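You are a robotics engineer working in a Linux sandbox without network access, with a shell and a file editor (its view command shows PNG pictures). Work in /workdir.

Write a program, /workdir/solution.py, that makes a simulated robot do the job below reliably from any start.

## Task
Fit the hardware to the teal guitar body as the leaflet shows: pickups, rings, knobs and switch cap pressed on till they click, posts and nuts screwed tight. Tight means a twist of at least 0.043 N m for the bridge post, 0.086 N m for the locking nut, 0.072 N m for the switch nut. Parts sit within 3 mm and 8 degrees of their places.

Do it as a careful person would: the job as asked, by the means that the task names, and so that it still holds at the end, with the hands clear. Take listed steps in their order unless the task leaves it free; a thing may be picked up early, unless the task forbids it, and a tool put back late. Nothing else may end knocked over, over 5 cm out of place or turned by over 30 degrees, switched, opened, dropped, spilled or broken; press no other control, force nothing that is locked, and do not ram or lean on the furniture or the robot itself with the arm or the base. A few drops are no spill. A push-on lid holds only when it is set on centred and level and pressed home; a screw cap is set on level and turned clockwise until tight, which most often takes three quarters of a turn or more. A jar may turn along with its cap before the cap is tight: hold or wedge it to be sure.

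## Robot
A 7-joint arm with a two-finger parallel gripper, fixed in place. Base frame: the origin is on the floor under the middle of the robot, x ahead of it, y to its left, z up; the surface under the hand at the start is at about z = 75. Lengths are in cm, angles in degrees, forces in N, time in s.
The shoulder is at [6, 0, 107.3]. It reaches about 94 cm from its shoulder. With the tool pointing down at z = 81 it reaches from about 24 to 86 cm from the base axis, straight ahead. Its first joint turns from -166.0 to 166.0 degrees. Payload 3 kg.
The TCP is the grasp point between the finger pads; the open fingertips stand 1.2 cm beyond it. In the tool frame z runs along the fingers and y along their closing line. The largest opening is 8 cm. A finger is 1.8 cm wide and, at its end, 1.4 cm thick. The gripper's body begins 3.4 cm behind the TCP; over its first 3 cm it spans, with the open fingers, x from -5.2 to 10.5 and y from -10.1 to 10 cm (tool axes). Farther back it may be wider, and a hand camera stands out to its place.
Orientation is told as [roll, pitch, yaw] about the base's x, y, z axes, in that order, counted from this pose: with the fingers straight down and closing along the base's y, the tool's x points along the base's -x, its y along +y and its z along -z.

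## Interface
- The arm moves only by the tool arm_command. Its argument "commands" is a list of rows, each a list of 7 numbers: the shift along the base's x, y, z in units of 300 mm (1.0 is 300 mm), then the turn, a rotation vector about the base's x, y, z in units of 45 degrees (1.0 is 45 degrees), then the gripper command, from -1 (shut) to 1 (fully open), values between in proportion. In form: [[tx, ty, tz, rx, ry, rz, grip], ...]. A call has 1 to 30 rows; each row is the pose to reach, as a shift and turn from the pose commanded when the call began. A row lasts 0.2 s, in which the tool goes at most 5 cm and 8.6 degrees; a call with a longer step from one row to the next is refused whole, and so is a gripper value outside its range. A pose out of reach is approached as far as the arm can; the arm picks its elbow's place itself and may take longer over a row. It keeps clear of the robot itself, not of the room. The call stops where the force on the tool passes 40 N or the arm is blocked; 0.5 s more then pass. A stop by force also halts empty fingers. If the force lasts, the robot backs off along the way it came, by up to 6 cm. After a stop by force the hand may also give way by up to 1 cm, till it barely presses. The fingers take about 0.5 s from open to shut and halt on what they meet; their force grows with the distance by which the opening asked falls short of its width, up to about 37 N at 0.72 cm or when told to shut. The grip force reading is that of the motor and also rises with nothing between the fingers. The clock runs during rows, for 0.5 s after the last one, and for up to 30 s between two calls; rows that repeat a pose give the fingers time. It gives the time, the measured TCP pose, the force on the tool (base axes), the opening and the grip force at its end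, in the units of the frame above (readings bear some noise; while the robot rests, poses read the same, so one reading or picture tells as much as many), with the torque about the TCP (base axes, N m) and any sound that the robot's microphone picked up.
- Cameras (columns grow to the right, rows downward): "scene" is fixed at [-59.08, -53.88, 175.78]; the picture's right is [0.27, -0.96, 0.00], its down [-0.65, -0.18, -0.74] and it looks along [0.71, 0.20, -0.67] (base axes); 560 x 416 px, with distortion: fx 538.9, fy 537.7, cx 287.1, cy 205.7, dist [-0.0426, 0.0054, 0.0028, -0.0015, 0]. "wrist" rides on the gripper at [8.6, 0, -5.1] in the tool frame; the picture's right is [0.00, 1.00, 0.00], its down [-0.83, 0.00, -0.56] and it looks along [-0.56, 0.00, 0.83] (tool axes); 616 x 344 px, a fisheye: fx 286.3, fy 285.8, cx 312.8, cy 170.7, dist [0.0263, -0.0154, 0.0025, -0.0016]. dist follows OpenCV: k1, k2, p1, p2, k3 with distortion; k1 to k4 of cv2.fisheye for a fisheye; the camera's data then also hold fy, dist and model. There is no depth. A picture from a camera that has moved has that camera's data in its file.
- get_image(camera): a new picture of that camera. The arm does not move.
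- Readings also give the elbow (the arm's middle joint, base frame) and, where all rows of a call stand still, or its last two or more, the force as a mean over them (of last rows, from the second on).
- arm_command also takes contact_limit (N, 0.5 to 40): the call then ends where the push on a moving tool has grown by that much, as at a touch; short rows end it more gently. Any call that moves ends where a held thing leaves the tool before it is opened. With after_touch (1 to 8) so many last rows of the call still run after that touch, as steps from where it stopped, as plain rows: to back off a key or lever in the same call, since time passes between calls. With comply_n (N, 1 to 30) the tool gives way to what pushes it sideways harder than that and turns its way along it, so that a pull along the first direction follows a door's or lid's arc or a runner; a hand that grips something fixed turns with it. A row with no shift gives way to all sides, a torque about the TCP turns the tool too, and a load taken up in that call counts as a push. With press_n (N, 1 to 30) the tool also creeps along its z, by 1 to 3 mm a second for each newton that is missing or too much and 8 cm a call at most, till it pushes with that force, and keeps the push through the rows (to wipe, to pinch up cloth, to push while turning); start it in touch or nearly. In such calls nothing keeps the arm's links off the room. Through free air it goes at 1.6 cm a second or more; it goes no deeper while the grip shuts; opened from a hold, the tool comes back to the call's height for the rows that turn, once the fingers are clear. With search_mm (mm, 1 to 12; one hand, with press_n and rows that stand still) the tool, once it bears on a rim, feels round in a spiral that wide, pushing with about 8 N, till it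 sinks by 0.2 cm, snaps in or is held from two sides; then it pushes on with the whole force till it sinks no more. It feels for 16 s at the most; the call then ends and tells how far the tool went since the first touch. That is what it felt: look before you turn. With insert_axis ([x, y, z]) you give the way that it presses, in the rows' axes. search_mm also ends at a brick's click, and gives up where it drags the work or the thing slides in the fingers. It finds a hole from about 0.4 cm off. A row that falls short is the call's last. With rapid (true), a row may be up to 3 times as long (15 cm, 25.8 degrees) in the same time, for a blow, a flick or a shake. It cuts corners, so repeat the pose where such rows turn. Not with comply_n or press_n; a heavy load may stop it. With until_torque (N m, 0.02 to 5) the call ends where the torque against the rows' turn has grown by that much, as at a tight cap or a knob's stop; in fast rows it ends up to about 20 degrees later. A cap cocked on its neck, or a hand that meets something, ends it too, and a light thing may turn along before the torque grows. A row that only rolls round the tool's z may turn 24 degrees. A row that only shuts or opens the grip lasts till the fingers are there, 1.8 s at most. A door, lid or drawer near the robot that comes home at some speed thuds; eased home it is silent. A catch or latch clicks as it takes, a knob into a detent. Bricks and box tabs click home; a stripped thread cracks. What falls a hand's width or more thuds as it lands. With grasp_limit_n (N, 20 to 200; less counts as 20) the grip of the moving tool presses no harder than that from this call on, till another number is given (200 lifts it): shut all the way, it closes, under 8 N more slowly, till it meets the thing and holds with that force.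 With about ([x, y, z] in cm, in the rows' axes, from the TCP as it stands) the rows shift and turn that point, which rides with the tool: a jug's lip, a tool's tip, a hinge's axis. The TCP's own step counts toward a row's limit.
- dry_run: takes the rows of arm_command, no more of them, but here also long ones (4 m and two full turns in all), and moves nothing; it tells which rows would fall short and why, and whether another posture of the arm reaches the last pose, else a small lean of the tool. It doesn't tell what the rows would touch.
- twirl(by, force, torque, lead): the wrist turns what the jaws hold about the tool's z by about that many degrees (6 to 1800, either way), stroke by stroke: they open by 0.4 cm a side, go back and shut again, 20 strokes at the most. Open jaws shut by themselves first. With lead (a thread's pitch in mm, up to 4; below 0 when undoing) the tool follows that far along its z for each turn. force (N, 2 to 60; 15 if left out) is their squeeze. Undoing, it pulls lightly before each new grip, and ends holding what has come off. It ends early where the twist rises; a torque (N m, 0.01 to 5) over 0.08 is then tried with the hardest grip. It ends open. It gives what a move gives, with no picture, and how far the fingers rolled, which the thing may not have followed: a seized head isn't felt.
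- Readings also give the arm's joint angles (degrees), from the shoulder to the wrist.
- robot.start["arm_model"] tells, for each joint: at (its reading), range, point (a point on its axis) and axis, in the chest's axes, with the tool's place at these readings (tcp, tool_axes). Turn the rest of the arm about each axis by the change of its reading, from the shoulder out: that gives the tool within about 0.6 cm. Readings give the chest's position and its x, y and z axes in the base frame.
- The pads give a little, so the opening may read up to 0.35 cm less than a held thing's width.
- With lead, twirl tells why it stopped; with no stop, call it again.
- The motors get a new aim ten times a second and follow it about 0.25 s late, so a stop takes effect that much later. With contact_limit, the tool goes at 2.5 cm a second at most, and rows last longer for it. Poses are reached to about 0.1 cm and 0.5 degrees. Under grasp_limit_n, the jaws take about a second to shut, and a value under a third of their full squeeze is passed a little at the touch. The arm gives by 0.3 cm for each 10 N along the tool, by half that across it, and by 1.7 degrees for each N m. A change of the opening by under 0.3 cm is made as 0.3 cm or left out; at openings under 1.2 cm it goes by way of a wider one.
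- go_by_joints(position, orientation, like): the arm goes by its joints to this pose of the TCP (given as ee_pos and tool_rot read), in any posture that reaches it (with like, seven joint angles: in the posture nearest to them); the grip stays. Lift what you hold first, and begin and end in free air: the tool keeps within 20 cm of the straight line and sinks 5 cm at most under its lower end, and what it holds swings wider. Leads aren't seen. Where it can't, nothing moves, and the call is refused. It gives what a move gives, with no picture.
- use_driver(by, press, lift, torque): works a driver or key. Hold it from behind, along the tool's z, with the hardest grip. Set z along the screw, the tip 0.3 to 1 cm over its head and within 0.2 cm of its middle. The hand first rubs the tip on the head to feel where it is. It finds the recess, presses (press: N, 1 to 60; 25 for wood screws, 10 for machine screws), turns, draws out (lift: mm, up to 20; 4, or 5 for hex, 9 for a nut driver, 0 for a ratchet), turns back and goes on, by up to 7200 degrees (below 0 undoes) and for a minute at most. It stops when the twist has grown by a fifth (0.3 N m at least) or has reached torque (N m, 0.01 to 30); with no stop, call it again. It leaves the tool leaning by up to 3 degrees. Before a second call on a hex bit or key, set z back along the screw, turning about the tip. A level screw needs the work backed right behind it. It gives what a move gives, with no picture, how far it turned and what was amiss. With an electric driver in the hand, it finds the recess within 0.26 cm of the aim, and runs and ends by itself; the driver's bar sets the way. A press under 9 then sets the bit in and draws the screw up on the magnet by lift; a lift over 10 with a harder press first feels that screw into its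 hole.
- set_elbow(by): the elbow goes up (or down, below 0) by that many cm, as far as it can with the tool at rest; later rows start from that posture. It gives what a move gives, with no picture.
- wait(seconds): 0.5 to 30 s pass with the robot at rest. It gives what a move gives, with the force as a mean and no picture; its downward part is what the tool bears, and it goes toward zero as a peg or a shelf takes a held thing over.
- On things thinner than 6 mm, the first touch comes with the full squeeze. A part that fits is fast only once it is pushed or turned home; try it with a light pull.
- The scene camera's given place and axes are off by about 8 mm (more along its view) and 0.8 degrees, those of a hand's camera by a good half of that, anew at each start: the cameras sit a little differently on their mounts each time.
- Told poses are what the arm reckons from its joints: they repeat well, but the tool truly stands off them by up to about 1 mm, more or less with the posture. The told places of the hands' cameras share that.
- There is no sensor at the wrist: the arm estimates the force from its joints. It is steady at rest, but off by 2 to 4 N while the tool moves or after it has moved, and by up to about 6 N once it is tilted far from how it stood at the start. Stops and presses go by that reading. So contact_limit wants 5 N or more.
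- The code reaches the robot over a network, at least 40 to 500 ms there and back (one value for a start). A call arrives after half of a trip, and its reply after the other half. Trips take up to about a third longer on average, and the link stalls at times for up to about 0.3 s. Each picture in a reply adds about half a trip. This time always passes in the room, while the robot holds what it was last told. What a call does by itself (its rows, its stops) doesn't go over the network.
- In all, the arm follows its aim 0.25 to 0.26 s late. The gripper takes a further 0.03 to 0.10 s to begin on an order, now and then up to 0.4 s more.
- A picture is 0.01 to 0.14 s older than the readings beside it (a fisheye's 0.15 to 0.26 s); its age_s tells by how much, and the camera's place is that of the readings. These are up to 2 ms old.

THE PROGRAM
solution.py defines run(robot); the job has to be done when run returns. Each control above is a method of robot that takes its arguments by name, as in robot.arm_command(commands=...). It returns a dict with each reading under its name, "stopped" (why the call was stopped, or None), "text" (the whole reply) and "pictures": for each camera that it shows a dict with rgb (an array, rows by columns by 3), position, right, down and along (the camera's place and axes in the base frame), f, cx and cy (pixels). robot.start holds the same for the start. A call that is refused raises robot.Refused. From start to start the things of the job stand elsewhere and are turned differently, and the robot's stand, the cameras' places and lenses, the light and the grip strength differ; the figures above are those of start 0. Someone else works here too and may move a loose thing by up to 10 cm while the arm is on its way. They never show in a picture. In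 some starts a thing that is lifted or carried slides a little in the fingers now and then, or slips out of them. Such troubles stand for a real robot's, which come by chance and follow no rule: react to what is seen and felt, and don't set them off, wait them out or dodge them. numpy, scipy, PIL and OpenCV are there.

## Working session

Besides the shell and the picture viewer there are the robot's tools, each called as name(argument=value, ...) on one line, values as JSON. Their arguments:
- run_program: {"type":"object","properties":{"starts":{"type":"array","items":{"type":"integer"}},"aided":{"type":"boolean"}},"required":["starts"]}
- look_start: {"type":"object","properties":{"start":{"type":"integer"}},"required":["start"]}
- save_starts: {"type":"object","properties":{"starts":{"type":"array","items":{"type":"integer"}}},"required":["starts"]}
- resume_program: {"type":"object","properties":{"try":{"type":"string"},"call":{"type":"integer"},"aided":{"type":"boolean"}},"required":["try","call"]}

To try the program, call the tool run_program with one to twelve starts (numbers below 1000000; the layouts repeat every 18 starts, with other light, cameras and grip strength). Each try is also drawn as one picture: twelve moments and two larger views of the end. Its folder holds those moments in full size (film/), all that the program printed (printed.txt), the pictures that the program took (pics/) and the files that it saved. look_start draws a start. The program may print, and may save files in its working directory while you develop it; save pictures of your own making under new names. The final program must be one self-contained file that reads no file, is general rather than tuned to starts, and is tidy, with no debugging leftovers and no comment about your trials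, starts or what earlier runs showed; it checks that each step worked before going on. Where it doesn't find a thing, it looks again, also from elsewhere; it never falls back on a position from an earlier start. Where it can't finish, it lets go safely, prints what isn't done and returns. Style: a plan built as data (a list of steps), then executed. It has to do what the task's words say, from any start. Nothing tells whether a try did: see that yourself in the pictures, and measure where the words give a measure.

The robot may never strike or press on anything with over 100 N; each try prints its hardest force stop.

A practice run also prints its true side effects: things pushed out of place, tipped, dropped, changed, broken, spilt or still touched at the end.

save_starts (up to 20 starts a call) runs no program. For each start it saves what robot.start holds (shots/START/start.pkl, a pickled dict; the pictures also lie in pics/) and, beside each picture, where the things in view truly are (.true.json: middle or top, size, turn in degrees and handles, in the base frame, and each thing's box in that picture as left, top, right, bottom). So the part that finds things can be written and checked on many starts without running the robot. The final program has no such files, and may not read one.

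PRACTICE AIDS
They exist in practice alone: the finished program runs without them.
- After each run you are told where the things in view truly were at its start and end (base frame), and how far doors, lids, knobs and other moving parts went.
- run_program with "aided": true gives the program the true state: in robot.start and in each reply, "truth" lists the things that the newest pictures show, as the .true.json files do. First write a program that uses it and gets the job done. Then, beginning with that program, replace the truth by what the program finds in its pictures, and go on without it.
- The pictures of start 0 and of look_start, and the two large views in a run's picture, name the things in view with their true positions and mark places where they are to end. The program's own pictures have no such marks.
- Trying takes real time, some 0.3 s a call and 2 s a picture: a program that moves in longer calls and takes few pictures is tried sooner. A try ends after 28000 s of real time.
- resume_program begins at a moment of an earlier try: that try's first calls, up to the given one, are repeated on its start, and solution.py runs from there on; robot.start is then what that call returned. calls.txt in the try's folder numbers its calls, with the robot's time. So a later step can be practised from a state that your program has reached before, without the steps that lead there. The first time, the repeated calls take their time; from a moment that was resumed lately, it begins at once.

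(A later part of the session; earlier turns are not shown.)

```bash
cd /workdir; cat src/00*.py src/10*.py src/20*.py src/30*.py src/35*.py
```

```text
"""Fits the hardware to the teal guitar body, in the order of the leaflet.

Lengths are in cm, angles in degrees, forces in N. A pose of the tool is [x, y, z, roll, pitch, yaw].
The body's frame has its origin on the top face, x toward the neck and y toward the knobs.
"""
import copy
import functools
import itertools

import cv2
import numpy as np
from scipy.optimize import least_squares
from scipy.spatial.transform import Rotation

X, Y, Z = np.eye(3)
FINGERS_DOWN = np.diag([-1.0, 1.0, -1.0])


class Trouble(Exception):
    """A step did not go as it should."""


# ---------------------------------------------------------------- geometry

def unit(v):
    return v / (np.linalg.norm(v, axis=-1, keepdims=True) + 1e-12)


def turn(axis, degrees):
    return Rotation.from_rotvec(unit(np.asarray(axis, float)) * degrees, degrees=True).as_matrix()


def angle_between(a, b):
    return np.degrees(np.arccos(np.clip(unit(a) @ unit(b), -1, 1)))


def turned_up(direction):
    """A turn that brings this direction of a part to the top."""
    return turn(np.cross(direction, Z) if abs(direction[2]) < 0.999 else Y, angle_between(direction, Z))


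def heading(v):
    return np.degrees(np.arctan2(v[1], v[0]))


def wrap(degrees, period=360):
    return (degrees + period / 2) % period - period / 2


def grid(*axes):
    return np.array(list(itertools.product(*axes)), float)


class Frame:
    """A place p with axes R (columns)."""

    def __init__(self, p=(0, 0, 0), R=np.eye(3)):
        self.p, self.R = np.array(p, float), np.array(R, float)

    def __call__(self, points):
        return np.asarray(points, float) @ self.R.T + self.p

    def __matmul__(self, other):
        return Frame(self(other.p), self.R @ other.R)

    def local(self, points):
        return (np.asarray(points, float) - self.p) @ self.R

    @property
    def inverse(self):
        return Frame(-self.p @ self.R, self.R.T)

    @property
    def up(self):
        return self.R[:, 2]

    @property
    def yaw(self):
        return heading(self.R[:, 0])


def level_frame(x, y, z, yaw):
    return Frame((x, y, z), turn(Z, yaw))


def tool_frame(pose):
    return Frame(pose[:3], Rotation.from_euler("xyz", pose[3:], degrees=True).as_matrix() @ FINGERS_DOWN)


def tool_pose(frame):
    return np.r_[frame.p, Rotation.from_matrix(frame.R @ FINGERS_DOWN).as_euler("xyz", degrees=True)]


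def shifted(pose, shift):
    return pose + np.r_[shift, 0, 0, 0]


# ---------------------------------------------------------------- cameras

class View:
    """A picture with its camera. The frame's axes are the picture's right, down and along."""

    def __init__(self, data):
        u, _, v = np.linalg.svd(np.array([data["right"], data["down"], data["along"]], float).T)
        self.frame = Frame(data["position"], u @ v)
        self.focal = np.array([data["f"], data.get("fy", data["f"])])
        self.centre = np.array([data["cx"], data["cy"]])
        self.dist = np.array(data.get("dist", np.zeros(5)), float)
        self.fisheye = data.get("model") == "fisheye"
        self.rgb = data["rgb"]
        self.usable = np.ones(self.rgb.shape[:2], np.float32)

    def moved(self, frame):
        view = copy.copy(self)
        view.frame = frame
        return view

    def corrected(self, mount_error):
        return self.moved(self.frame @ mount_error)

    def project(self, points):
        q, k = self.frame.local(points), self.dist
        if self.fisheye:
            r = np.hypot(q[..., 0], q[..., 1]) + 1e-12
            t = np.minimum(np.arctan2(r, q[..., 2]), 1.6)
            s = t * t
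            scale = t * (1 + s * (k[0] + s * (k[1] + s * (k[2] + s * k[3])))) / r
            return q[..., :2] * scale[..., None] * self.focal + self.centre
        x, y = q[..., 0] / q[..., 2], q[..., 1] / q[..., 2]
        s = x * x + y * y
        gain = 1 + s * (k[0] + s * (k[1] + s * k[4]))
        bent = [x * gain + 2 * k[2] * x * y + k[3] * (s + 2 * x * x),
                y * gain + 2 * k[3] * x * y + k[2] * (s + 2 * y * y)]
        return np.stack(bent, -1) * self.focal + self.centre


def sample(image, pixels):
    """The image's values at these pixels, zero outside it."""
    flat = np.asarray(pixels, np.float32).reshape(-1, 2)
    padded = np.pad(flat, ((0, -len(flat) % 1024), (0, 0))).reshape(-1, 1024, 2)
    values = cv2.remap(image, padded, None, cv2.INTER_LINEAR)
    return values.reshape(-1, *image.shape[2:])[:len(flat)].reshape(*pixels.shape[:-1], *image.shape[2:])


def unblocked(view, tool, opening, load=None):
    """The part of a picture of the hand's camera that shows neither the fingers, their load nor the lens's dark rim."""
    height, width = view.usable.shape
    columns, rows = np.meshgrid(np.arange(width), np.arange(height))
    mask = (np.hypot(columns - view.centre[0], rows - view.centre[1]) < 1.03 * view.focal[0]).astype(np.float32)
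    for side in (1, -1):
        for low, high, thick in ((-1.0, 1.2, 1.6), (-3.6, -0.8, 3.0)):
            corners = tool(grid((-1.2, 1.2), side * (opening / 2 + np.array([-0.2, thick])), (low, high)))
            cv2.fillConvexPoly(mask, cv2.convexHull(view.project(corners).astype(np.int32)), 0)
    if load is not None:
        corners = tool(load[::5, None] + grid(*[(-0.3, 0.3)] * 3)).reshape(-1, 3)
        cv2.fillConvexPoly(mask, cv2.convexHull(view.project(corners).astype(np.int32)), 0)
    return mask


# ---------------------------------------------------------------- the arm

TIP, PAD = 1.2, 0.9
WIDE_OPEN = 8.0


def finger_points(opening):
    """Points on the outside of the fingers, in the tool's frame."""
    points = [grid(np.linspace(-PAD, PAD, 5), opening / 2 + np.linspace(0, 1.4, 5), [TIP])]
    for z in (0.8, 0.4, -0.1, -0.7, -1.4, -2.2):
        points.append(grid((-PAD, 0, PAD), opening / 2 + np.linspace(0, max(1.4, 0.82 - 0.83 * z), 3), [z]))
    points = np.vstack(points)
    return np.vstack([points, points * [1, -1, 1]])


PALM_POINTS = np.vstack([
    grid([-2.2, 0, 2.2], np.linspace(-10.1, 10.1, 13), [-3.5]),
    grid([-3.0, 3.0], np.linspace(-10.1, 10.1, 9), [-6.5, -10]),
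    grid([-5.2], [-2.5, 0, 2.5], [-4.4, -8]),
    grid([5, 7, 8.7, 10.4], [-2.2, 0, 2.2], [-4.3]),
    grid([11.5], [-2.2, 0, 2.2], [-6.5]),
    [[6 * np.cos(a), 6 * np.sin(a), z] for a in np.arange(8) * np.pi / 4 for z in (-12, -17, -24)]])


def line(start, end, step=4.0, angle_step=7.5):
    """The rows from one pose to another."""
    change = end - start
    count = max(1, int(np.ceil(max(np.linalg.norm(change[:3]) / step, np.abs(change[3:]).sum() / angle_step))))
    return [start + change * (i + 1) / count for i in range(count)]


class Arm:
    def __init__(self, robot):
        self.robot = robot
        start = robot.start
        self.model = {key: np.array(value, float) for key, value in start["arm_model"].items()}
        self.chest = Frame(start["chest position"], np.array(start["chest axes"]).T)
        self.shoulder = self.chest(self.model["point"][0])
        self.opening = WIDE_OPEN
        self.sounds = []
        self.note(start)

    def note(self, reply):
        self.reply = reply
        self.pose = np.r_[reply["ee_pos"], reply["tool_rot"]]
        self.joints = np.array(reply["joint angles"], float)
        self.pose[5] = self.unwound(self.pose, self.joints)
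        self.width = reply["grip_width"]
        self.stopped = reply["stopped"]
        self.sounds += [text[6:].strip() for text in reply["text"].splitlines() if text.startswith("heard:")]
        return reply

    @property
    def tool(self):
        return tool_frame(self.pose)

    def forward(self, joints):
        """The tool's frame and each joint's point and axis at these joint angles."""
        moved, points, axes = self.chest, [], []
        for point, axis, change in zip(self.model["point"], self.model["axis"], joints - self.model["at"]):
            points.append(moved(point))
            axes.append(moved.R @ axis)
            R = cv2.Rodrigues(axis * np.radians(change))[0]
            moved = moved @ Frame(point - R @ point, R)
        return moved @ Frame(self.model["tcp"], self.model["tool_axes"].T), np.array(points), np.array(axes)

    def posture(self, pose):
        """The pose with a yaw that the arm can take, and the joint angles there; None out of reach.

        The elbow is up, and swung to the left the more the nearer the hand is, where the arm would else lock.
        """
        goal = tool_frame(pose)
        away = (goal(-20.7 * Z) - self.shoulder) * [1, 1, 0]
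        left = np.cross(Z, unit(away))
        swing = np.interp(np.linalg.norm(away), (22, 27, 33, 68), (26, 22, 14, 0))
        low, high = self.model["range"].T + [[4, 4, 4, 36, 20, 6, 10], [-4, -4, -4, -0.5, -20, -6, -10]]
        joints = [heading(away), 25, 0, 130, 0, 30, heading(away) - pose[5]] + min(swing, 18) * np.array([6, 0, -5, 0, 4, 0, -3])
        for _ in range(25):
            tool, points, axes = self.forward(joints)
            error = np.r_[goal.p - tool.p, 30 * cv2.Rodrigues(goal.R @ tool.R.T)[0].ravel(),
                          swing - (points[3] - self.shoulder) @ left]
            if np.linalg.norm(error) < 0.2:
                middle = (low[6] + high[6]) / 2
                joints[6] = middle + wrap(joints[6] - middle)
                if (joints < low).any() or (joints > high).any():
                    return None
                return np.r_[pose[:5], self.unwound(pose, joints)], joints
            elbow = np.cross(axes, points[3] - points) @ left * (np.arange(7) < 3)
            jacobian = np.c_[np.cross(axes, tool.p - points), 30 * axes, elbow].T
            step = np.degrees(jacobian.T @ np.linalg.solve(jacobian @ jacobian.T + np.eye(7), error))
            joints += step * min(1, 30 / np.abs(step).max())
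        return None

    def unwound(self, pose, joints):
        """The pose's yaw within the one turn that the last joint can make."""
        near = heading(pose[:3] - self.shoulder) - joints[6]
        return near + wrap(pose[5] - near)

    def command(self, rows, **options):
        grip = self.opening / 4 - 1
        return self.note(self.robot.arm_command(commands=[[*map(float, row), grip] for row in rows], **options))

    def follow(self, path, **options):
        """Runs through the poses, one a row. Tells whether it got through without a stop."""
        path = list(path)
        while path:
            path = line(self.pose, path[0], 4.8, 8.4) + path[1:]
            start, rows = self.tool, []
            while path and len(rows) < 30:
                frame = tool_frame(path[0])
                spin = Rotation.from_matrix(frame.R @ start.R.T).as_rotvec(degrees=True)
                if np.linalg.norm(spin) > 170:
                    break
                rows.append(np.r_[(frame.p - start.p) / 30, spin / 45])
                last = path.pop(0)
            self.command(rows, **options)
            if self.stopped or np.abs(self.pose - last).max() > 4:
                return False
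        return True

    def move(self, pose, step=4.0, **options):
        return self.follow(line(self.pose, pose, step), **options)

    def swing_to(self, pose, joints):
        """Goes by the joints. Tells whether it got there."""
        try:
            self.note(self.robot.go_by_joints(position=pose[:3].tolist(), like=joints.tolist(),
                                              orientation=wrap(pose[3:]).tolist()))
        except self.robot.Refused:
            return False
        return not self.stopped

    def settle(self, pose):
        """Takes out what is left of the error in reaching a pose."""
        for _ in range(3):
            error = np.abs(pose - self.pose)
            if error[:3].max() < 0.025 and error[3:].max() < 0.3:
                break
            self.follow(line(self.pose, pose) + [pose])

    def rest(self, rows=2, **options):
        return self.command([np.zeros(6)] * rows, **options)

    def jaws(self, opening, **options):
        self.opening = float(np.clip(opening, 0, WIDE_OPEN))
        self.rest(**options)
        return self.width


# ---------------------------------------------------------------- keeping clear of things

class Relief:
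    """The height of what stands on the table, on a grid in a level frame."""
    CELL = 0.1
    CORNER = np.array([-62.0, -56.0])
    SHAPE = (640, 1240)

    def __init__(self, frame, floor):
        self.frame, self.floor = frame, floor
        self.heights = np.full(self.SHAPE, floor, np.float32)
        self.grown = {}

    def cells(self, points):
        cells = np.rint((self.frame.local(points)[..., :2] - self.CORNER) / self.CELL).astype(int)
        return np.clip(cells[..., 1], 0, self.SHAPE[0] - 1), np.clip(cells[..., 0], 0, self.SHAPE[1] - 1)

    def add_prism(self, outline):
        corners = np.stack(self.cells(outline)[::-1], -1).astype(np.int32)
        left, top, width, length = cv2.boundingRect(corners)
        part = self.heights[top:top + length, left:left + width]
        np.maximum(part, cv2.fillPoly(np.zeros_like(part), [corners], outline[:, 2].max(), offset=(-left, -top)), out=part)

    def add_hollow(self, outline):
        cv2.fillPoly(self.heights, [np.stack(self.cells(outline)[::-1], -1).astype(np.int32)], outline[0, 2])

    def add_points(self, points):
        for shift in grid((-0.08, 0, 0.08), (-0.08, 0, 0.08), [0]):
            np.maximum.at(self.heights, self.cells(points + shift), points[:, 2])

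    def height(self, points, margin=0.0):
        """The highest thing within a margin of each point; with a margin below zero, the lowest."""
        if margin not in self.grown:
            disk = cv2.getStructuringElement(cv2.MORPH_ELLIPSE, (2 * round(abs(margin) / self.CELL) + 1,) * 2)
            self.grown[margin] = (cv2.dilate if margin > 0 else cv2.erode)(self.heights, disk)
        return self.grown[margin][self.cells(points)]

    def gap(self, points, margin=0.0):
        """How far a set of points stays above everything."""
        return (points[..., 2] - self.height(points, margin)).min(-1)


def route(arm, goal, relief, load, extra_height):
    """A clear way to above a pose, as low as may be: the pose to rise to, then the postures to swing through."""
    hand = np.vstack([PALM_POINTS, finger_points(arm.opening)[::3]] + ([] if load is None else [load]))

    def clear(start, end):
        for t in np.linspace(0, 1, 3 + int(np.abs(end - start).max() / 5)):
            points = arm.forward(start + (end - start) * t)[0](hand)
            if min(relief.gap(points, 1.4) - 1.0, points[:, 2].min() - relief.floor - 4.5) < extra_height:
                return False
        return True

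    def risen(pose):
        tool, points, axes = arm.forward(arm.joints)
        jacobian = np.c_[np.cross(axes, tool.p - points), 30 * axes].T
        wanted = np.r_[pose[:3] - arm.pose[:3], 0, 0, 0]
        return arm.joints + np.degrees(jacobian.T @ np.linalg.solve(jacobian @ jacobian.T + 4 * np.eye(6), wanted))

    for height in np.arange(min(arm.pose[2], goal[2]), relief.floor + 40):
        first, last = (np.r_[pose[:2], max(pose[2], height), pose[3:]] for pose in (arm.pose, goal))
        halfway = (first + last) / 2
        halfway[:3] = arm.shoulder + unit((halfway[:3] - arm.shoulder) * [1, 1, 0]) * 48
        halfway[2] = max(first[2], last[2])
        for poses in ([last], [halfway, last]):
            stops = [arm.posture(pose) for pose in poses]
            if all(stops):
                joints = [risen(first)] + [stop[1] for stop in stops]
                if all(clear(a, b) for a, b in zip(joints, joints[1:])):
                    return first, stops
    raise Trouble("there is no clear way for the hand")


def travel(arm, goal, relief, load=None):
    """Takes the hand to a pose, over everything. load holds the points of what it carries."""
    for extra_height in (0, 2, 5):
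        first, stops = route(arm, goal, relief, load, extra_height)
        if first[2] > arm.pose[2] + 0.1:
            arm.move(first, 1.5)
        elif first[2] > arm.pose[2] - 0.1:
            arm.stopped = None
        if not arm.stopped and all(arm.swing_to(*stop) for stop in stops):
            goal = np.r_[goal[:5], stops[-1][0][5]]
            if goal[2] > arm.pose[2] - 0.3 or arm.move(goal, 1.5):
                return goal
        if arm.stopped:
            break
    raise Trouble(f"the hand did not get there: {arm.stopped}")


def viewpoint(arm, lens, relief, target, distance, zenith, azimuth):
    """A pose from which the hand's camera sees the target from that side, or None.

    lens is a view whose frame is the camera's mount on the tool.
    """
    place = target + distance * turn(Z, azimuth) @ turn(Y, zenith) @ Z
    if relief.gap(np.linspace(target, place, 40)[2:]) < 0 and relief.height(target) < target[2]:
        return None
    angles = grid((0, -20, 20), (-20, -10, 0, 10, 20, 30), azimuth + 180 + np.arange(-90, 91, 22.5))
    axes = Rotation.from_euler("xyz", angles, degrees=True).as_matrix() @ FINGERS_DOWN
    tcps = place - axes @ lens.frame.p
    pixels = lens.project(np.einsum("nij,ni->nj", axes, target - tcps)) / lens.centre
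    off = np.linalg.norm((pixels - [1, 0.8]) / [0.4, 0.45], axis=1)
    cost = off + np.abs(angles[:, :2]) @ [0.03, 0.02] + np.abs(wrap(angles[:, 2] - arm.pose[5])) / 150
    hand = np.vstack([PALM_POINTS, finger_points(arm.opening)])
    for i in np.argsort(cost):
        points = Frame(tcps[i], axes[i])(hand)
        if off[i] < 1 and relief.gap(points, 1.4) > 1.1 and points[:, 2].min() > relief.floor + 4.6:
            found = arm.posture(np.r_[tcps[i], angles[i]])
            if found and found[1][3] < 169:
                return found[0]
    return Nonecat: 'src/00*.py': No such file or directory
```

```bash
cd /workdir; cat src/40*.py src/50*.py src/55*.py
```

```text
# ---------------------------------------------------------------- the shapes of the parts

AIR, CHROME, CREAM, MIRROR, BLACK, GOLD, ORANGE, INLAY, HOLE, PIP = range(10)


def bar(material, width, length, corner, low, high, x=0.0, y=0.0):
    return material, width, length, corner, low, high, x, y


def disc(material, diameter, low, high, x=0.0, y=0.0):
    return bar(material, diameter, diameter, diameter / 2, low, high, x, y)


def spread_directions(count):
    z = 1 - (2 * np.arange(count) + 1) / count
    angle = np.arange(count) * np.pi * (3 - np.sqrt(5))
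    return np.c_[np.sqrt(1 - z * z) * np.cos(angle), np.sqrt(1 - z * z) * np.sin(angle), z]


SIGHT_LINES = spread_directions(200)


class Shape:
    """A part built of upright bars and discs, each overwriting the earlier ones. Its origin is its middle, z is up.

    rests holds the directions of the part that can point up when it lies on a level top.
    """
    VOXEL = 0.05

    def __init__(self, name, size, rests, pieces):
        self.name, self.size, self.rests, self.pieces = name, np.array(size), unit(np.array(rests, float)), pieces
        self.round = size[0] == size[1]
        self.radius = np.linalg.norm(size) / 2
        self.pitch = 0.1 + 0.04 * self.radius

    def material(self, x, y, z):
        found = np.zeros(np.broadcast(x, y, z).shape, np.int8)
        z = z + self.size[2] / 2
        for material, width, length, corner, low, high, at_x, at_y in self.pieces:
            beyond = np.hypot(np.maximum(np.abs(x - at_x) - width / 2 + corner, 0),
                              np.maximum(np.abs(y - at_y) - length / 2 + corner, 0))
            found[(beyond <= corner + 1e-6) & (z >= low) & (z <= high)] = material
        return found

    def voxels(self):
        """The part as small cubes, and their outer faces: place, normal and material of each."""
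        axes = [np.arange(-size / 2 - self.VOXEL / 2, size / 2 + self.VOXEL, self.VOXEL) for size in self.size]
        voxels = self.material(*np.ix_(*axes))
        faces = []
        for axis, sign in itertools.product(range(3), (1, -1)):
            index = np.nonzero((voxels != AIR) & (np.roll(voxels, -sign, axis) == AIR))
            normals = np.tile(sign * np.eye(3)[axis], (len(index[0]), 1))
            places = np.stack([values[i] for values, i in zip(axes, index)], -1) + normals * self.VOXEL / 2
            faces.append(np.c_[places, normals, voxels[index]])
        return voxels, np.vstack(faces)

    def outline(self):
        """For each sight line: spots on the edges of the part and of its marks, then the stretch that each stands for."""
        faces, count = self.voxels()[1], int(40 + 12 * self.radius)
        marks = faces[np.isin(faces[:, 6], (HOLE, INLAY)) & (faces[:, 5] != 0)]
        outlines = []
        for sight in SIGHT_LINES:
            edges = np.vstack([self.edges(some[:, :3], sight) for some in (faces, marks[marks[:, 5] * sight[2] > 0.4])])
            chosen = edges[np.linspace(0, len(edges), count, endpoint=False).astype(int)]
            outlines.append(np.vstack([chosen[:, :3], chosen[:, 3:] * len(edges) / count]))
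        return np.array(outlines, np.float32)

    def edges(self, places, sight):
        """Those of the places that lie on their outline, each with the step to the next."""
        plane = turned_up(sight)[:2]
        columns, rows = np.rint((places @ plane.T + self.radius) / self.VOXEL + 3).astype(int).T
        seen = np.zeros((int(2 * self.radius / self.VOXEL) + 7,) * 2, np.int32)
        seen[rows, columns] = np.arange(len(places)) + 1
        filled = cv2.morphologyEx(np.uint8(seen > 0), cv2.MORPH_CLOSE, np.ones((3, 3), np.uint8))
        edges = [np.zeros((0, 6))]
        for loop in cv2.findContours(filled, cv2.RETR_LIST, cv2.CHAIN_APPROX_NONE)[0]:
            index, steps = seen[loop[:, 0, 1], loop[:, 0, 0]], (np.roll(loop, -3, 0) - np.roll(loop, 3, 0))[:, 0] / 6
            edges.append(np.c_[places[index - 1], steps @ plane * self.VOXEL][index > 0])
        return np.vstack(edges)

    @functools.cache
    def skin(self, coarseness=1):
        """Spots of the surface: places, normals, the area that each shows along each sight line, and materials."""
        voxels, faces = self.voxels()
        outward = (faces[:, :2] * faces[:, 3:5]).sum(1) >= 0
        keys = np.c_[np.floor(faces[:, :3] / (self.pitch * coarseness) + 1e-3), faces[:, 5:], outward]
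        _, group, counts = np.unique(keys, axis=0, return_inverse=True, return_counts=True)
        sums = np.stack([np.bincount(group.ravel(), column) for column in faces.T], -1)
        places, normals = sums[:, :3] / counts[:, None], unit(sums[:, 3:6])
        shown = np.tile(np.linalg.norm(sums[:, 3:6], axis=1) * self.VOXEL ** 2, (len(SIGHT_LINES), 1))
        for step in (0.15, 0.3, 0.5, 0.75, 1.0):
            ahead = places + 0.05 * normals + step * SIGHT_LINES[:, None]
            index = np.clip(np.rint((ahead + self.size / 2) / self.VOXEL + 0.5).astype(int), 0, np.array(voxels.shape) - 1)
            shown *= (voxels[tuple(np.moveaxis(index, -1, 0))] == AIR) | (SIGHT_LINES @ normals.T < 0.1)
        return (*(a.astype(np.float32) for a in (places, normals, shown)), np.rint(sums[:, 6] / counts).astype(int))

    def nearest_rest(self, ups):
        """For directions of the part that point up: how far each is from the nearest of its rests, and that rest."""
        if self.round:
            ups = np.c_[np.hypot(ups[:, 0], ups[:, 1]), 0 * ups[:, 1], ups[:, 2]]
        alike = ups @ self.rests.T
        return np.degrees(np.arccos(alike.max(1).clip(-1, 1))), self.rests[alike.argmax(1)]

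    @property
    def reversible(self):
        """Whether the part is the same upside down."""
        return all(piece[4] == 0 and piece[5] == self.size[2] for piece in self.pieces)

    @property
    def points(self):
        return self.skin()[0]


ENDS, SIDES = [Z, -Z], [X, -X]
POLES = [(x, y) for x in (-0.95, 0.95) for y in np.arange(-2.5, 2.6)]
POST = Shape("bridge post", (1.8, 1.8, 2.0), [Z, turn(Y, 37) @ Z, turn(Y, 125) @ Z], [
    disc(CHROME, 0.5, 0, 0.5), disc(CHROME, 1.8, 0.5, 1.0), disc(CHROME, 0.4, 1.0, 2.0)])
TAILPIECE = Shape("tailpiece", (1.8, 10.0, 1.1), ENDS + SIDES, [
    bar(CHROME, 1.8, 10, 0.9, 0, 1.05), bar(CHROME, 1.7, 9.9, 0.85, 1.05, 1.1),
    *(disc(HOLE, 0.6, 0, 1.1, 0, y) for y in (-4.1, 4.1))])
LOCKING_NUT = Shape("locking nut", (1.6, 1.6, 1.2), ENDS + [X], [
    disc(BLACK, 1.6, 0, 1.2), disc(HOLE, 0.7, 0, 0.1)])
BRIDGE = Shape("bridge", (1.3, 8.7, 1.3), ENDS + SIDES, [
    bar(CHROME, 1.3, 8.7, 0.65, 0, 0.9), bar(CHROME, 1.2, 8.6, 0.6, 0.9, 1.0), bar(BLACK, 0.85, 6.2, 0, 0.9, 1.0),
    *(disc(HOLE, 0.45, 0.9, 1.0, 0, y) for y in (-3.7, 3.7)),
    *(bar(INLAY, 0.3, 0.85, 0, 1.0, 1.3, 0.2 * (i % 3 - 1), 1.04 * (i - 2.5)) for i in range(6))])
CHROME_PICKUP = Shape("chrome pickup", (3.8, 7.0, 2.2), ENDS + SIDES + [Y, -Y], [
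    bar(CHROME, 3.8, 7, 0.3, 0, 2.15), bar(CHROME, 3.7, 6.9, 0.3, 2.15, 2.2),
    *(disc(HOLE, 0.5, 2.1, 2.2, *pole) for pole in POLES)])
BLACK_PICKUP = Shape("black pickup", (3.8, 7.0, 2.2), ENDS + SIDES + [Y, -Y], [
    bar(BLACK, 3.8, 7, 0.3, 0, 1.0), *(bar(BLACK, 1.9, 6.9, 0.95, 1.0, 2.2, x) for x in (-0.95, 0.95)),
    *(disc(PIP, 0.5, 2.1, 2.2, *pole) for pole in POLES)])
RING = Shape("pickup ring", (4.6, 9.0, 0.7), ENDS, [bar(CREAM, 4.6, 9, 0.2, 0, 0.7), bar(AIR, 3.9, 7.1, 0.3, 0, 0.7)])
PLATE = Shape("switch plate", (3.4, 3.4, 0.2), ENDS, [disc(CREAM, 3.4, 0, 0.2), disc(AIR, 1.3, 0, 0.2)])
SWITCH_NUT = Shape("switch nut", (1.8, 1.8, 0.7), ENDS + [X], [disc(CHROME, 1.8, 0, 0.7), disc(AIR, 1.3, 0, 0.7)])
CAP = Shape("switch cap", (1.1, 1.1, 1.6), [Z, X], [
    *(disc(ORANGE, np.interp(z, (0, 0.7, 1.25, 1.45, 1.55), (0.8, 1.08, 1.1, 0.95, 0.7)), z, z + 0.05)
      for z in np.arange(0, 1.6, 0.05)), disc(HOLE, 0.4, 0, 0.1)])
KNOB = Shape("knob", (2.5, 2.5, 1.4), ENDS + [X], [
    *(disc(GOLD, diameter, 0, high) for diameter, high in ((2.5, 0.6), (2.4, 1.1), (2.3, 1.3), (2.15, 1.4))),
    disc(INLAY, 1.5, 1.3, 1.4), disc(HOLE, 0.62, 0, 0.1)])


# ---------------------------------------------------------------- the body, and the hand's camera checked against it

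TABLE_ABOUT = 75.0
BODY_THICKNESS = 4.2
BODY_OUTLINE = np.array([
    (-18.6, -9.6), (-19.4, -7.5), (-19.4, -4.8), (-18.8, -3.0), (-17.8, -1.3), (-17.6, 0.2), (-17.8, 2.2), (-19.0, 4.2),
    (-19.2, 7.2), (-18.7, 8.7), (-17.4, 10.6), (-14.5, 13.2), (-12.4, 14.1), (-10.3, 14.5), (-5.3, 14.0), (-2.8, 13.2),
    (4.6, 9.7), (6.8, 9.5), (8.2, 9.7), (11.6, 10.9), (14.2, 11.2), (17.7, 11.0), (18.8, 10.4), (18.8, 9.7), (17.3, 7.5),
    (16.8, 6.2), (16.8, 5.0), (17.7, 3.1), (20.0, 3.0), (20.1, -3.0), (21.7, -6.5), (21.8, -8.0), (21.4, -9.4),
    (18.7, -11.6), (16.2, -12.4), (13.5, -12.4), (10.4, -11.6), (6.8, -9.9), (4.8, -9.8), (2.6, -10.4), (-2.4, -13.1),
    (-4.4, -13.8), (-7.2, -14.3), (-10.6, -14.4), (-13.4, -13.9), (-15.7, -12.9), (-17.0, -11.8)])
BRIDGE_CAVITY, NECK_CAVITY = 1.0, 10.8
CAVITY = (4.09, 7.3, 0.0)
BETWEEN_CAVITIES = ((BRIDGE_CAVITY + NECK_CAVITY) / 2, 0, 0)


def tealness(rgb):
    rgb = rgb.astype(np.float32)
    return (rgb[..., 1] + rgb[..., 2] - 2 * rgb[..., 0]) / (rgb.sum(-1) + 13)


def body_template(yaw, cell):
    """Positive where the body's top is teal, negative in its cavities and round it."""
    size = int(54 / cell) | 1
    corners = np.array([(-1, -1), (1, -1), (1, 1), (-1, 1)]) / 2
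    holes = [corners * CAVITY[:2] + (x, 0) for x in (BRIDGE_CAVITY, NECK_CAVITY)] + [corners * (5, 5.7) + (17.1, 0)]
    image = np.zeros((size, size), np.float32)
    shapes = [(BODY_OUTLINE * 1.15, -0.7), (BODY_OUTLINE, 1)] + [(hole, -2) for hole in holes]
    for outline, value in shapes:
        cv2.fillPoly(image, [np.rint(outline @ turn(Z, yaw)[:2, :2].T / cell + size // 2).astype(np.int32)], value)
    return image / np.maximum(image, 0).sum()


def find_body(views, near=None):
    """The body's frame to about a centimetre, and the share of its top that shows there."""
    z = TABLE_ABOUT + BODY_THICKNESS
    if near is None:
        cell, xs, ys, yaws = 1.0, np.arange(-30, 125), np.arange(-110, 110), np.arange(0, 360, 5)
    else:
        cell, yaws = 0.25, near.yaw + np.arange(-8, 8.1)
        xs, ys = (np.arange(-33, 33, cell) + middle for middle in near.p[:2])
    points = np.stack(np.broadcast_arrays(xs[None], ys[:, None], z), -1)
    teal = np.max([sample((tealness(view.rgb) > 0.2) * view.usable, view.project(points)) for view in views], 0)
    best = (-1, None)
    for yaw in yaws:
        template = body_template(yaw, cell)
        _, share, _, (column, row) = cv2.minMaxLoc(cv2.matchTemplate(teal, template, cv2.TM_CCORR))
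        if share > best[0]:
            best = share, level_frame(*points[row + len(template) // 2, column + len(template) // 2], yaw)
    return best[1], best[0]


def rim_points(view, body, blocks):
    """Points where the teal ends round the cavities, with their outward normals.

    blocks holds for each cavity's x the boxes (width, length, height) that stand there.
    """
    spots = np.array([(side, t) for side in (-1, 1) for t in np.linspace(-0.83, 0.83, 14)] +
                     [(t, side) for side in (-1, 1) for t in np.linspace(-0.7, 0.7, 8)])
    outward = np.c_[np.trunc(spots), np.zeros(len(spots))]
    eye = body.local(view.frame.p)
    points = []
    for x, boxes in blocks.items():
        edges = np.array([np.c_[spots * (w / 2, l / 2) + (x, 0), np.full(len(spots), z)]
                          for w, l, h in boxes for z in (0, h)])
        on_top = eye + (edges - eye) * eye[2] / (eye[2] - edges[..., 2:])
        points.append(edges[(on_top * outward).sum(-1).argmax(0), np.arange(len(spots))])
    return np.vstack(points), np.tile(outward, (len(blocks), 1))


def teal_edges(view, points, outward, reach):
    """Where the picture turns teal, within reach pixels of these points: which are found, their pixels, normals."""
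    pixels = view.project(points)
    along = unit(view.project(points + 0.05 * np.cross(outward, Z)) - pixels)
    normal = along[:, ::-1] * [-1, 1]
    normal *= np.sign(((view.project(points + 0.05 * outward) - pixels) * normal).sum(1, keepdims=True))
    offsets = np.arange(-reach - 3, reach + 3.1, 0.5)
    across = pixels[:, None] + normal[:, None] * offsets[:, None]
    image = view.rgb.astype(np.float32)
    colours = np.mean([sample(image, across + along[:, None] * k) for k in range(-2, 3)], 0)
    teal = tealness(colours)
    rise = teal[:, 8:] - teal[:, :-8]
    found = (rise.max(1) > 0.35) & (sample(view.usable, across).min(1) > 0.99)
    index, rows = rise.argmax(1) + 4, np.arange(len(points))[:, None]
    for _ in range(2):
        found &= (index >= 6) & (index < len(offsets) - 6)
        index = np.clip(index, 6, len(offsets) - 7)
        window = colours[rows, index[:, None] + np.arange(-6, 7)]
        inner, step = window[:, :2].mean(1), window[:, -2:].mean(1) - window[:, :2].mean(1)
        share = np.einsum("nkc,nc->nk", window[:, 2:-2] - inner[:, None], step) / ((step ** 2).sum(1)[:, None] + 1)
        edge = offsets[index] + (4.5 - share.sum(1)) / 2
        index = np.rint((edge - offsets[0]) * 2).astype(int)
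    return found, pixels + normal * edge[:, None], normal


PLACE, PLACE_AND_MOUNT, ALL_UNKNOWNS = 3, 9, 10


def fit_rims(views, body, blocks, free=PLACE):
    """Fits the body's place to the rims and, as far as they are free, the error of the camera's mount and the height.

    Gives the body's frame, the mount's error and how many rim points agree.
    """
    state = np.r_[body.p[:2], body.yaw, np.zeros(6), body.p[2]]

    def unpack(values):
        x, y, yaw, *mount, z = np.r_[values, state[free:]]
        return level_frame(x, y, z, yaw), Frame(mount[:3], Rotation.from_rotvec(mount[3:], True).as_matrix())

    def errors(values):
        frame, mount_error = unpack(values)
        return np.concatenate([((view.corrected(mount_error).project(frame(points)) - pixels) * normals).sum(1)
                               for view, (points, pixels, normals) in zip(views, matches)])

    for reach in (14, 12, 8, 4, 3, 3):
        frame, mount_error = unpack(state[:free])
        matches = []
        for view in views:
            camera = view.corrected(mount_error)
            seen = find_body([camera], frame)[0] if free == ALL_UNKNOWNS and reach == 14 else frame
            points, outward = rim_points(camera, seen, blocks)
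            found, pixels, normals = teal_edges(camera, seen(points), outward @ seen.R.T, reach)
            matches.append((points[found], pixels[found], normals[found]))
        if sum(len(points) for points, _, _ in matches) < 20:
            return body, Frame(), 0
        state[:free] = least_squares(errors, state[:free], loss="cauchy", f_scale=reach / 8).x
    return *unpack(state[:free]), int((np.abs(errors(state[:free])) < 0.6).sum())


# ---------------------------------------------------------------- the racks, the leaflet and the table's edge

RACK = np.array([16.4, 28.0])
RACK_HEIGHT = 1.1
LEAFLET = np.array([42.0, 30.0])
LEAFLET_LEAN = 30.0
CORNERS = np.array([(-1, -1), (1, -1), (1, 1), (-1, 1)]) / 2


def from_above(view, frame, xs, ys):
    """The picture laid out on a level plane: its colours, and where they are known."""
    points = frame(np.stack(np.broadcast_arrays(xs[None], ys[:, None], 0), -1))
    pixels = view.project(points)
    steep = unit(view.frame.p - points)[..., 2] > 0.45
    return sample(view.rgb, pixels).astype(np.float32), sample(view.usable, pixels) * steep > 0.99


def find_lines(views, frame, reach, lines, strength, cell):
    """The frame near this one in which the pictures show these edges best, and how plainly they do.

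    An edge is (the axis that it crosses, its middle, its length). strength(before, after) rates a step of colour.
    """
    xs, ys = (np.arange(-half, half, cell) for half in np.add(reach[:2], 3) + np.abs([
        middle + side * length / 2 * np.eye(2)[1 - axis] for axis, middle, length in lines for side in (1, -1)]).max(0))
    layers = [from_above(view, frame, xs, ys) for view in views]
    layers = [np.dstack([np.log(rgb + 10), known]).astype(np.float32) for rgb, known in layers]
    centre = np.array([len(xs), len(ys)]) / 2
    shifts = [np.arange(-half, half + 0.01, cell) for half in reach[:2]]

    def best_shift(yaw):
        warp = cv2.getRotationMatrix2D(centre, yaw, 1)
        turned = [cv2.warpAffine(layer, warp, (len(xs), len(ys))) for layer in layers]
        total = 0
        for axis in {line[0] for line in lines}:
            rated = 0
            for layer in turned:
                smooth = cv2.blur(layer, (1, 17) if axis == 0 else (17, 1))
                before, after = (np.roll(smooth, step, 1 - axis) for step in (1, -1))
                rated += strength(before[..., :3], after[..., :3]) * (before[..., 3] * after[..., 3] > 0.99)
            for _, middle, length in (line for line in lines if line[0] == axis):
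                summed = cv2.blur(rated, (1, int(length / cell))[::1 - 2 * axis]) * length
                places = np.stack(np.meshgrid(*shifts), -1) + middle - (xs[0], ys[0])
                total += sample(summed, places / cell)
        row, column = np.unravel_index(total.argmax(), total.shape)
        found = frame @ level_frame(0, 0, 0, yaw) @ Frame((shifts[0][column], shifts[1][row], 0))
        return total.max() / sum(line[2] for line in lines), yaw, found

    _, yaw, _ = max(best_shift(yaw) for yaw in np.arange(-reach[2], reach[2] + 0.1))
    plainness, _, found = max(best_shift(yaw + change) for change in np.arange(-0.6, 0.7, 0.3))
    return found, plainness


def colour_step(before, after):
    return np.minimum(np.linalg.norm(after - before, axis=-1) / 0.25, 1)


def end_of_wood(before, after):
    warmth = np.array([before[..., 0] - before[..., 2], after[..., 0] - after[..., 2]])
    return np.minimum(np.abs(warmth[0] - warmth[1]) / 0.35, 1) * (warmth.min(0) > -0.2)


def find_rack(views, body, side):
    """The top of the rack at the tail (side -1) or at the neck (side 1)."""
    lines = [(axis, sign * RACK / 2 * np.eye(2)[axis], RACK[1 - axis]) for axis in (0, 1) for sign in (1, -1)]
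    near = body @ Frame((33.5 * side, -1, RACK_HEIGHT - BODY_THICKNESS))
    return find_lines(views, near, (9, 9, 16), lines, colour_step, 0.12)


def find_table_edge(views, body):
    near = body @ Frame((0, 20, -BODY_THICKNESS))
    return find_lines(views, near, (0, 6, 6), [(1, (0, 0), 96)], end_of_wood, 0.25)


def find_leaflet(views, body):
    """The middle of the leaflet's lower edge, with y up the sheet."""
    near = body @ Frame((2, -17, -BODY_THICKNESS))
    foot, plainness = find_lines(views, near, (0, 4, 6), [(1, (0, 0), 44)], end_of_wood, 0.25)
    sheet = foot @ Frame(R=turn(Z, 180) @ turn(X, 90 - LEAFLET_LEAN))
    sides = [(0, (side * LEAFLET[0] / 2, 4), 7) for side in (1, -1)]
    return find_lines(views, sheet, (9, 0, 0), sides, end_of_wood, 0.25)[0], plainness
```

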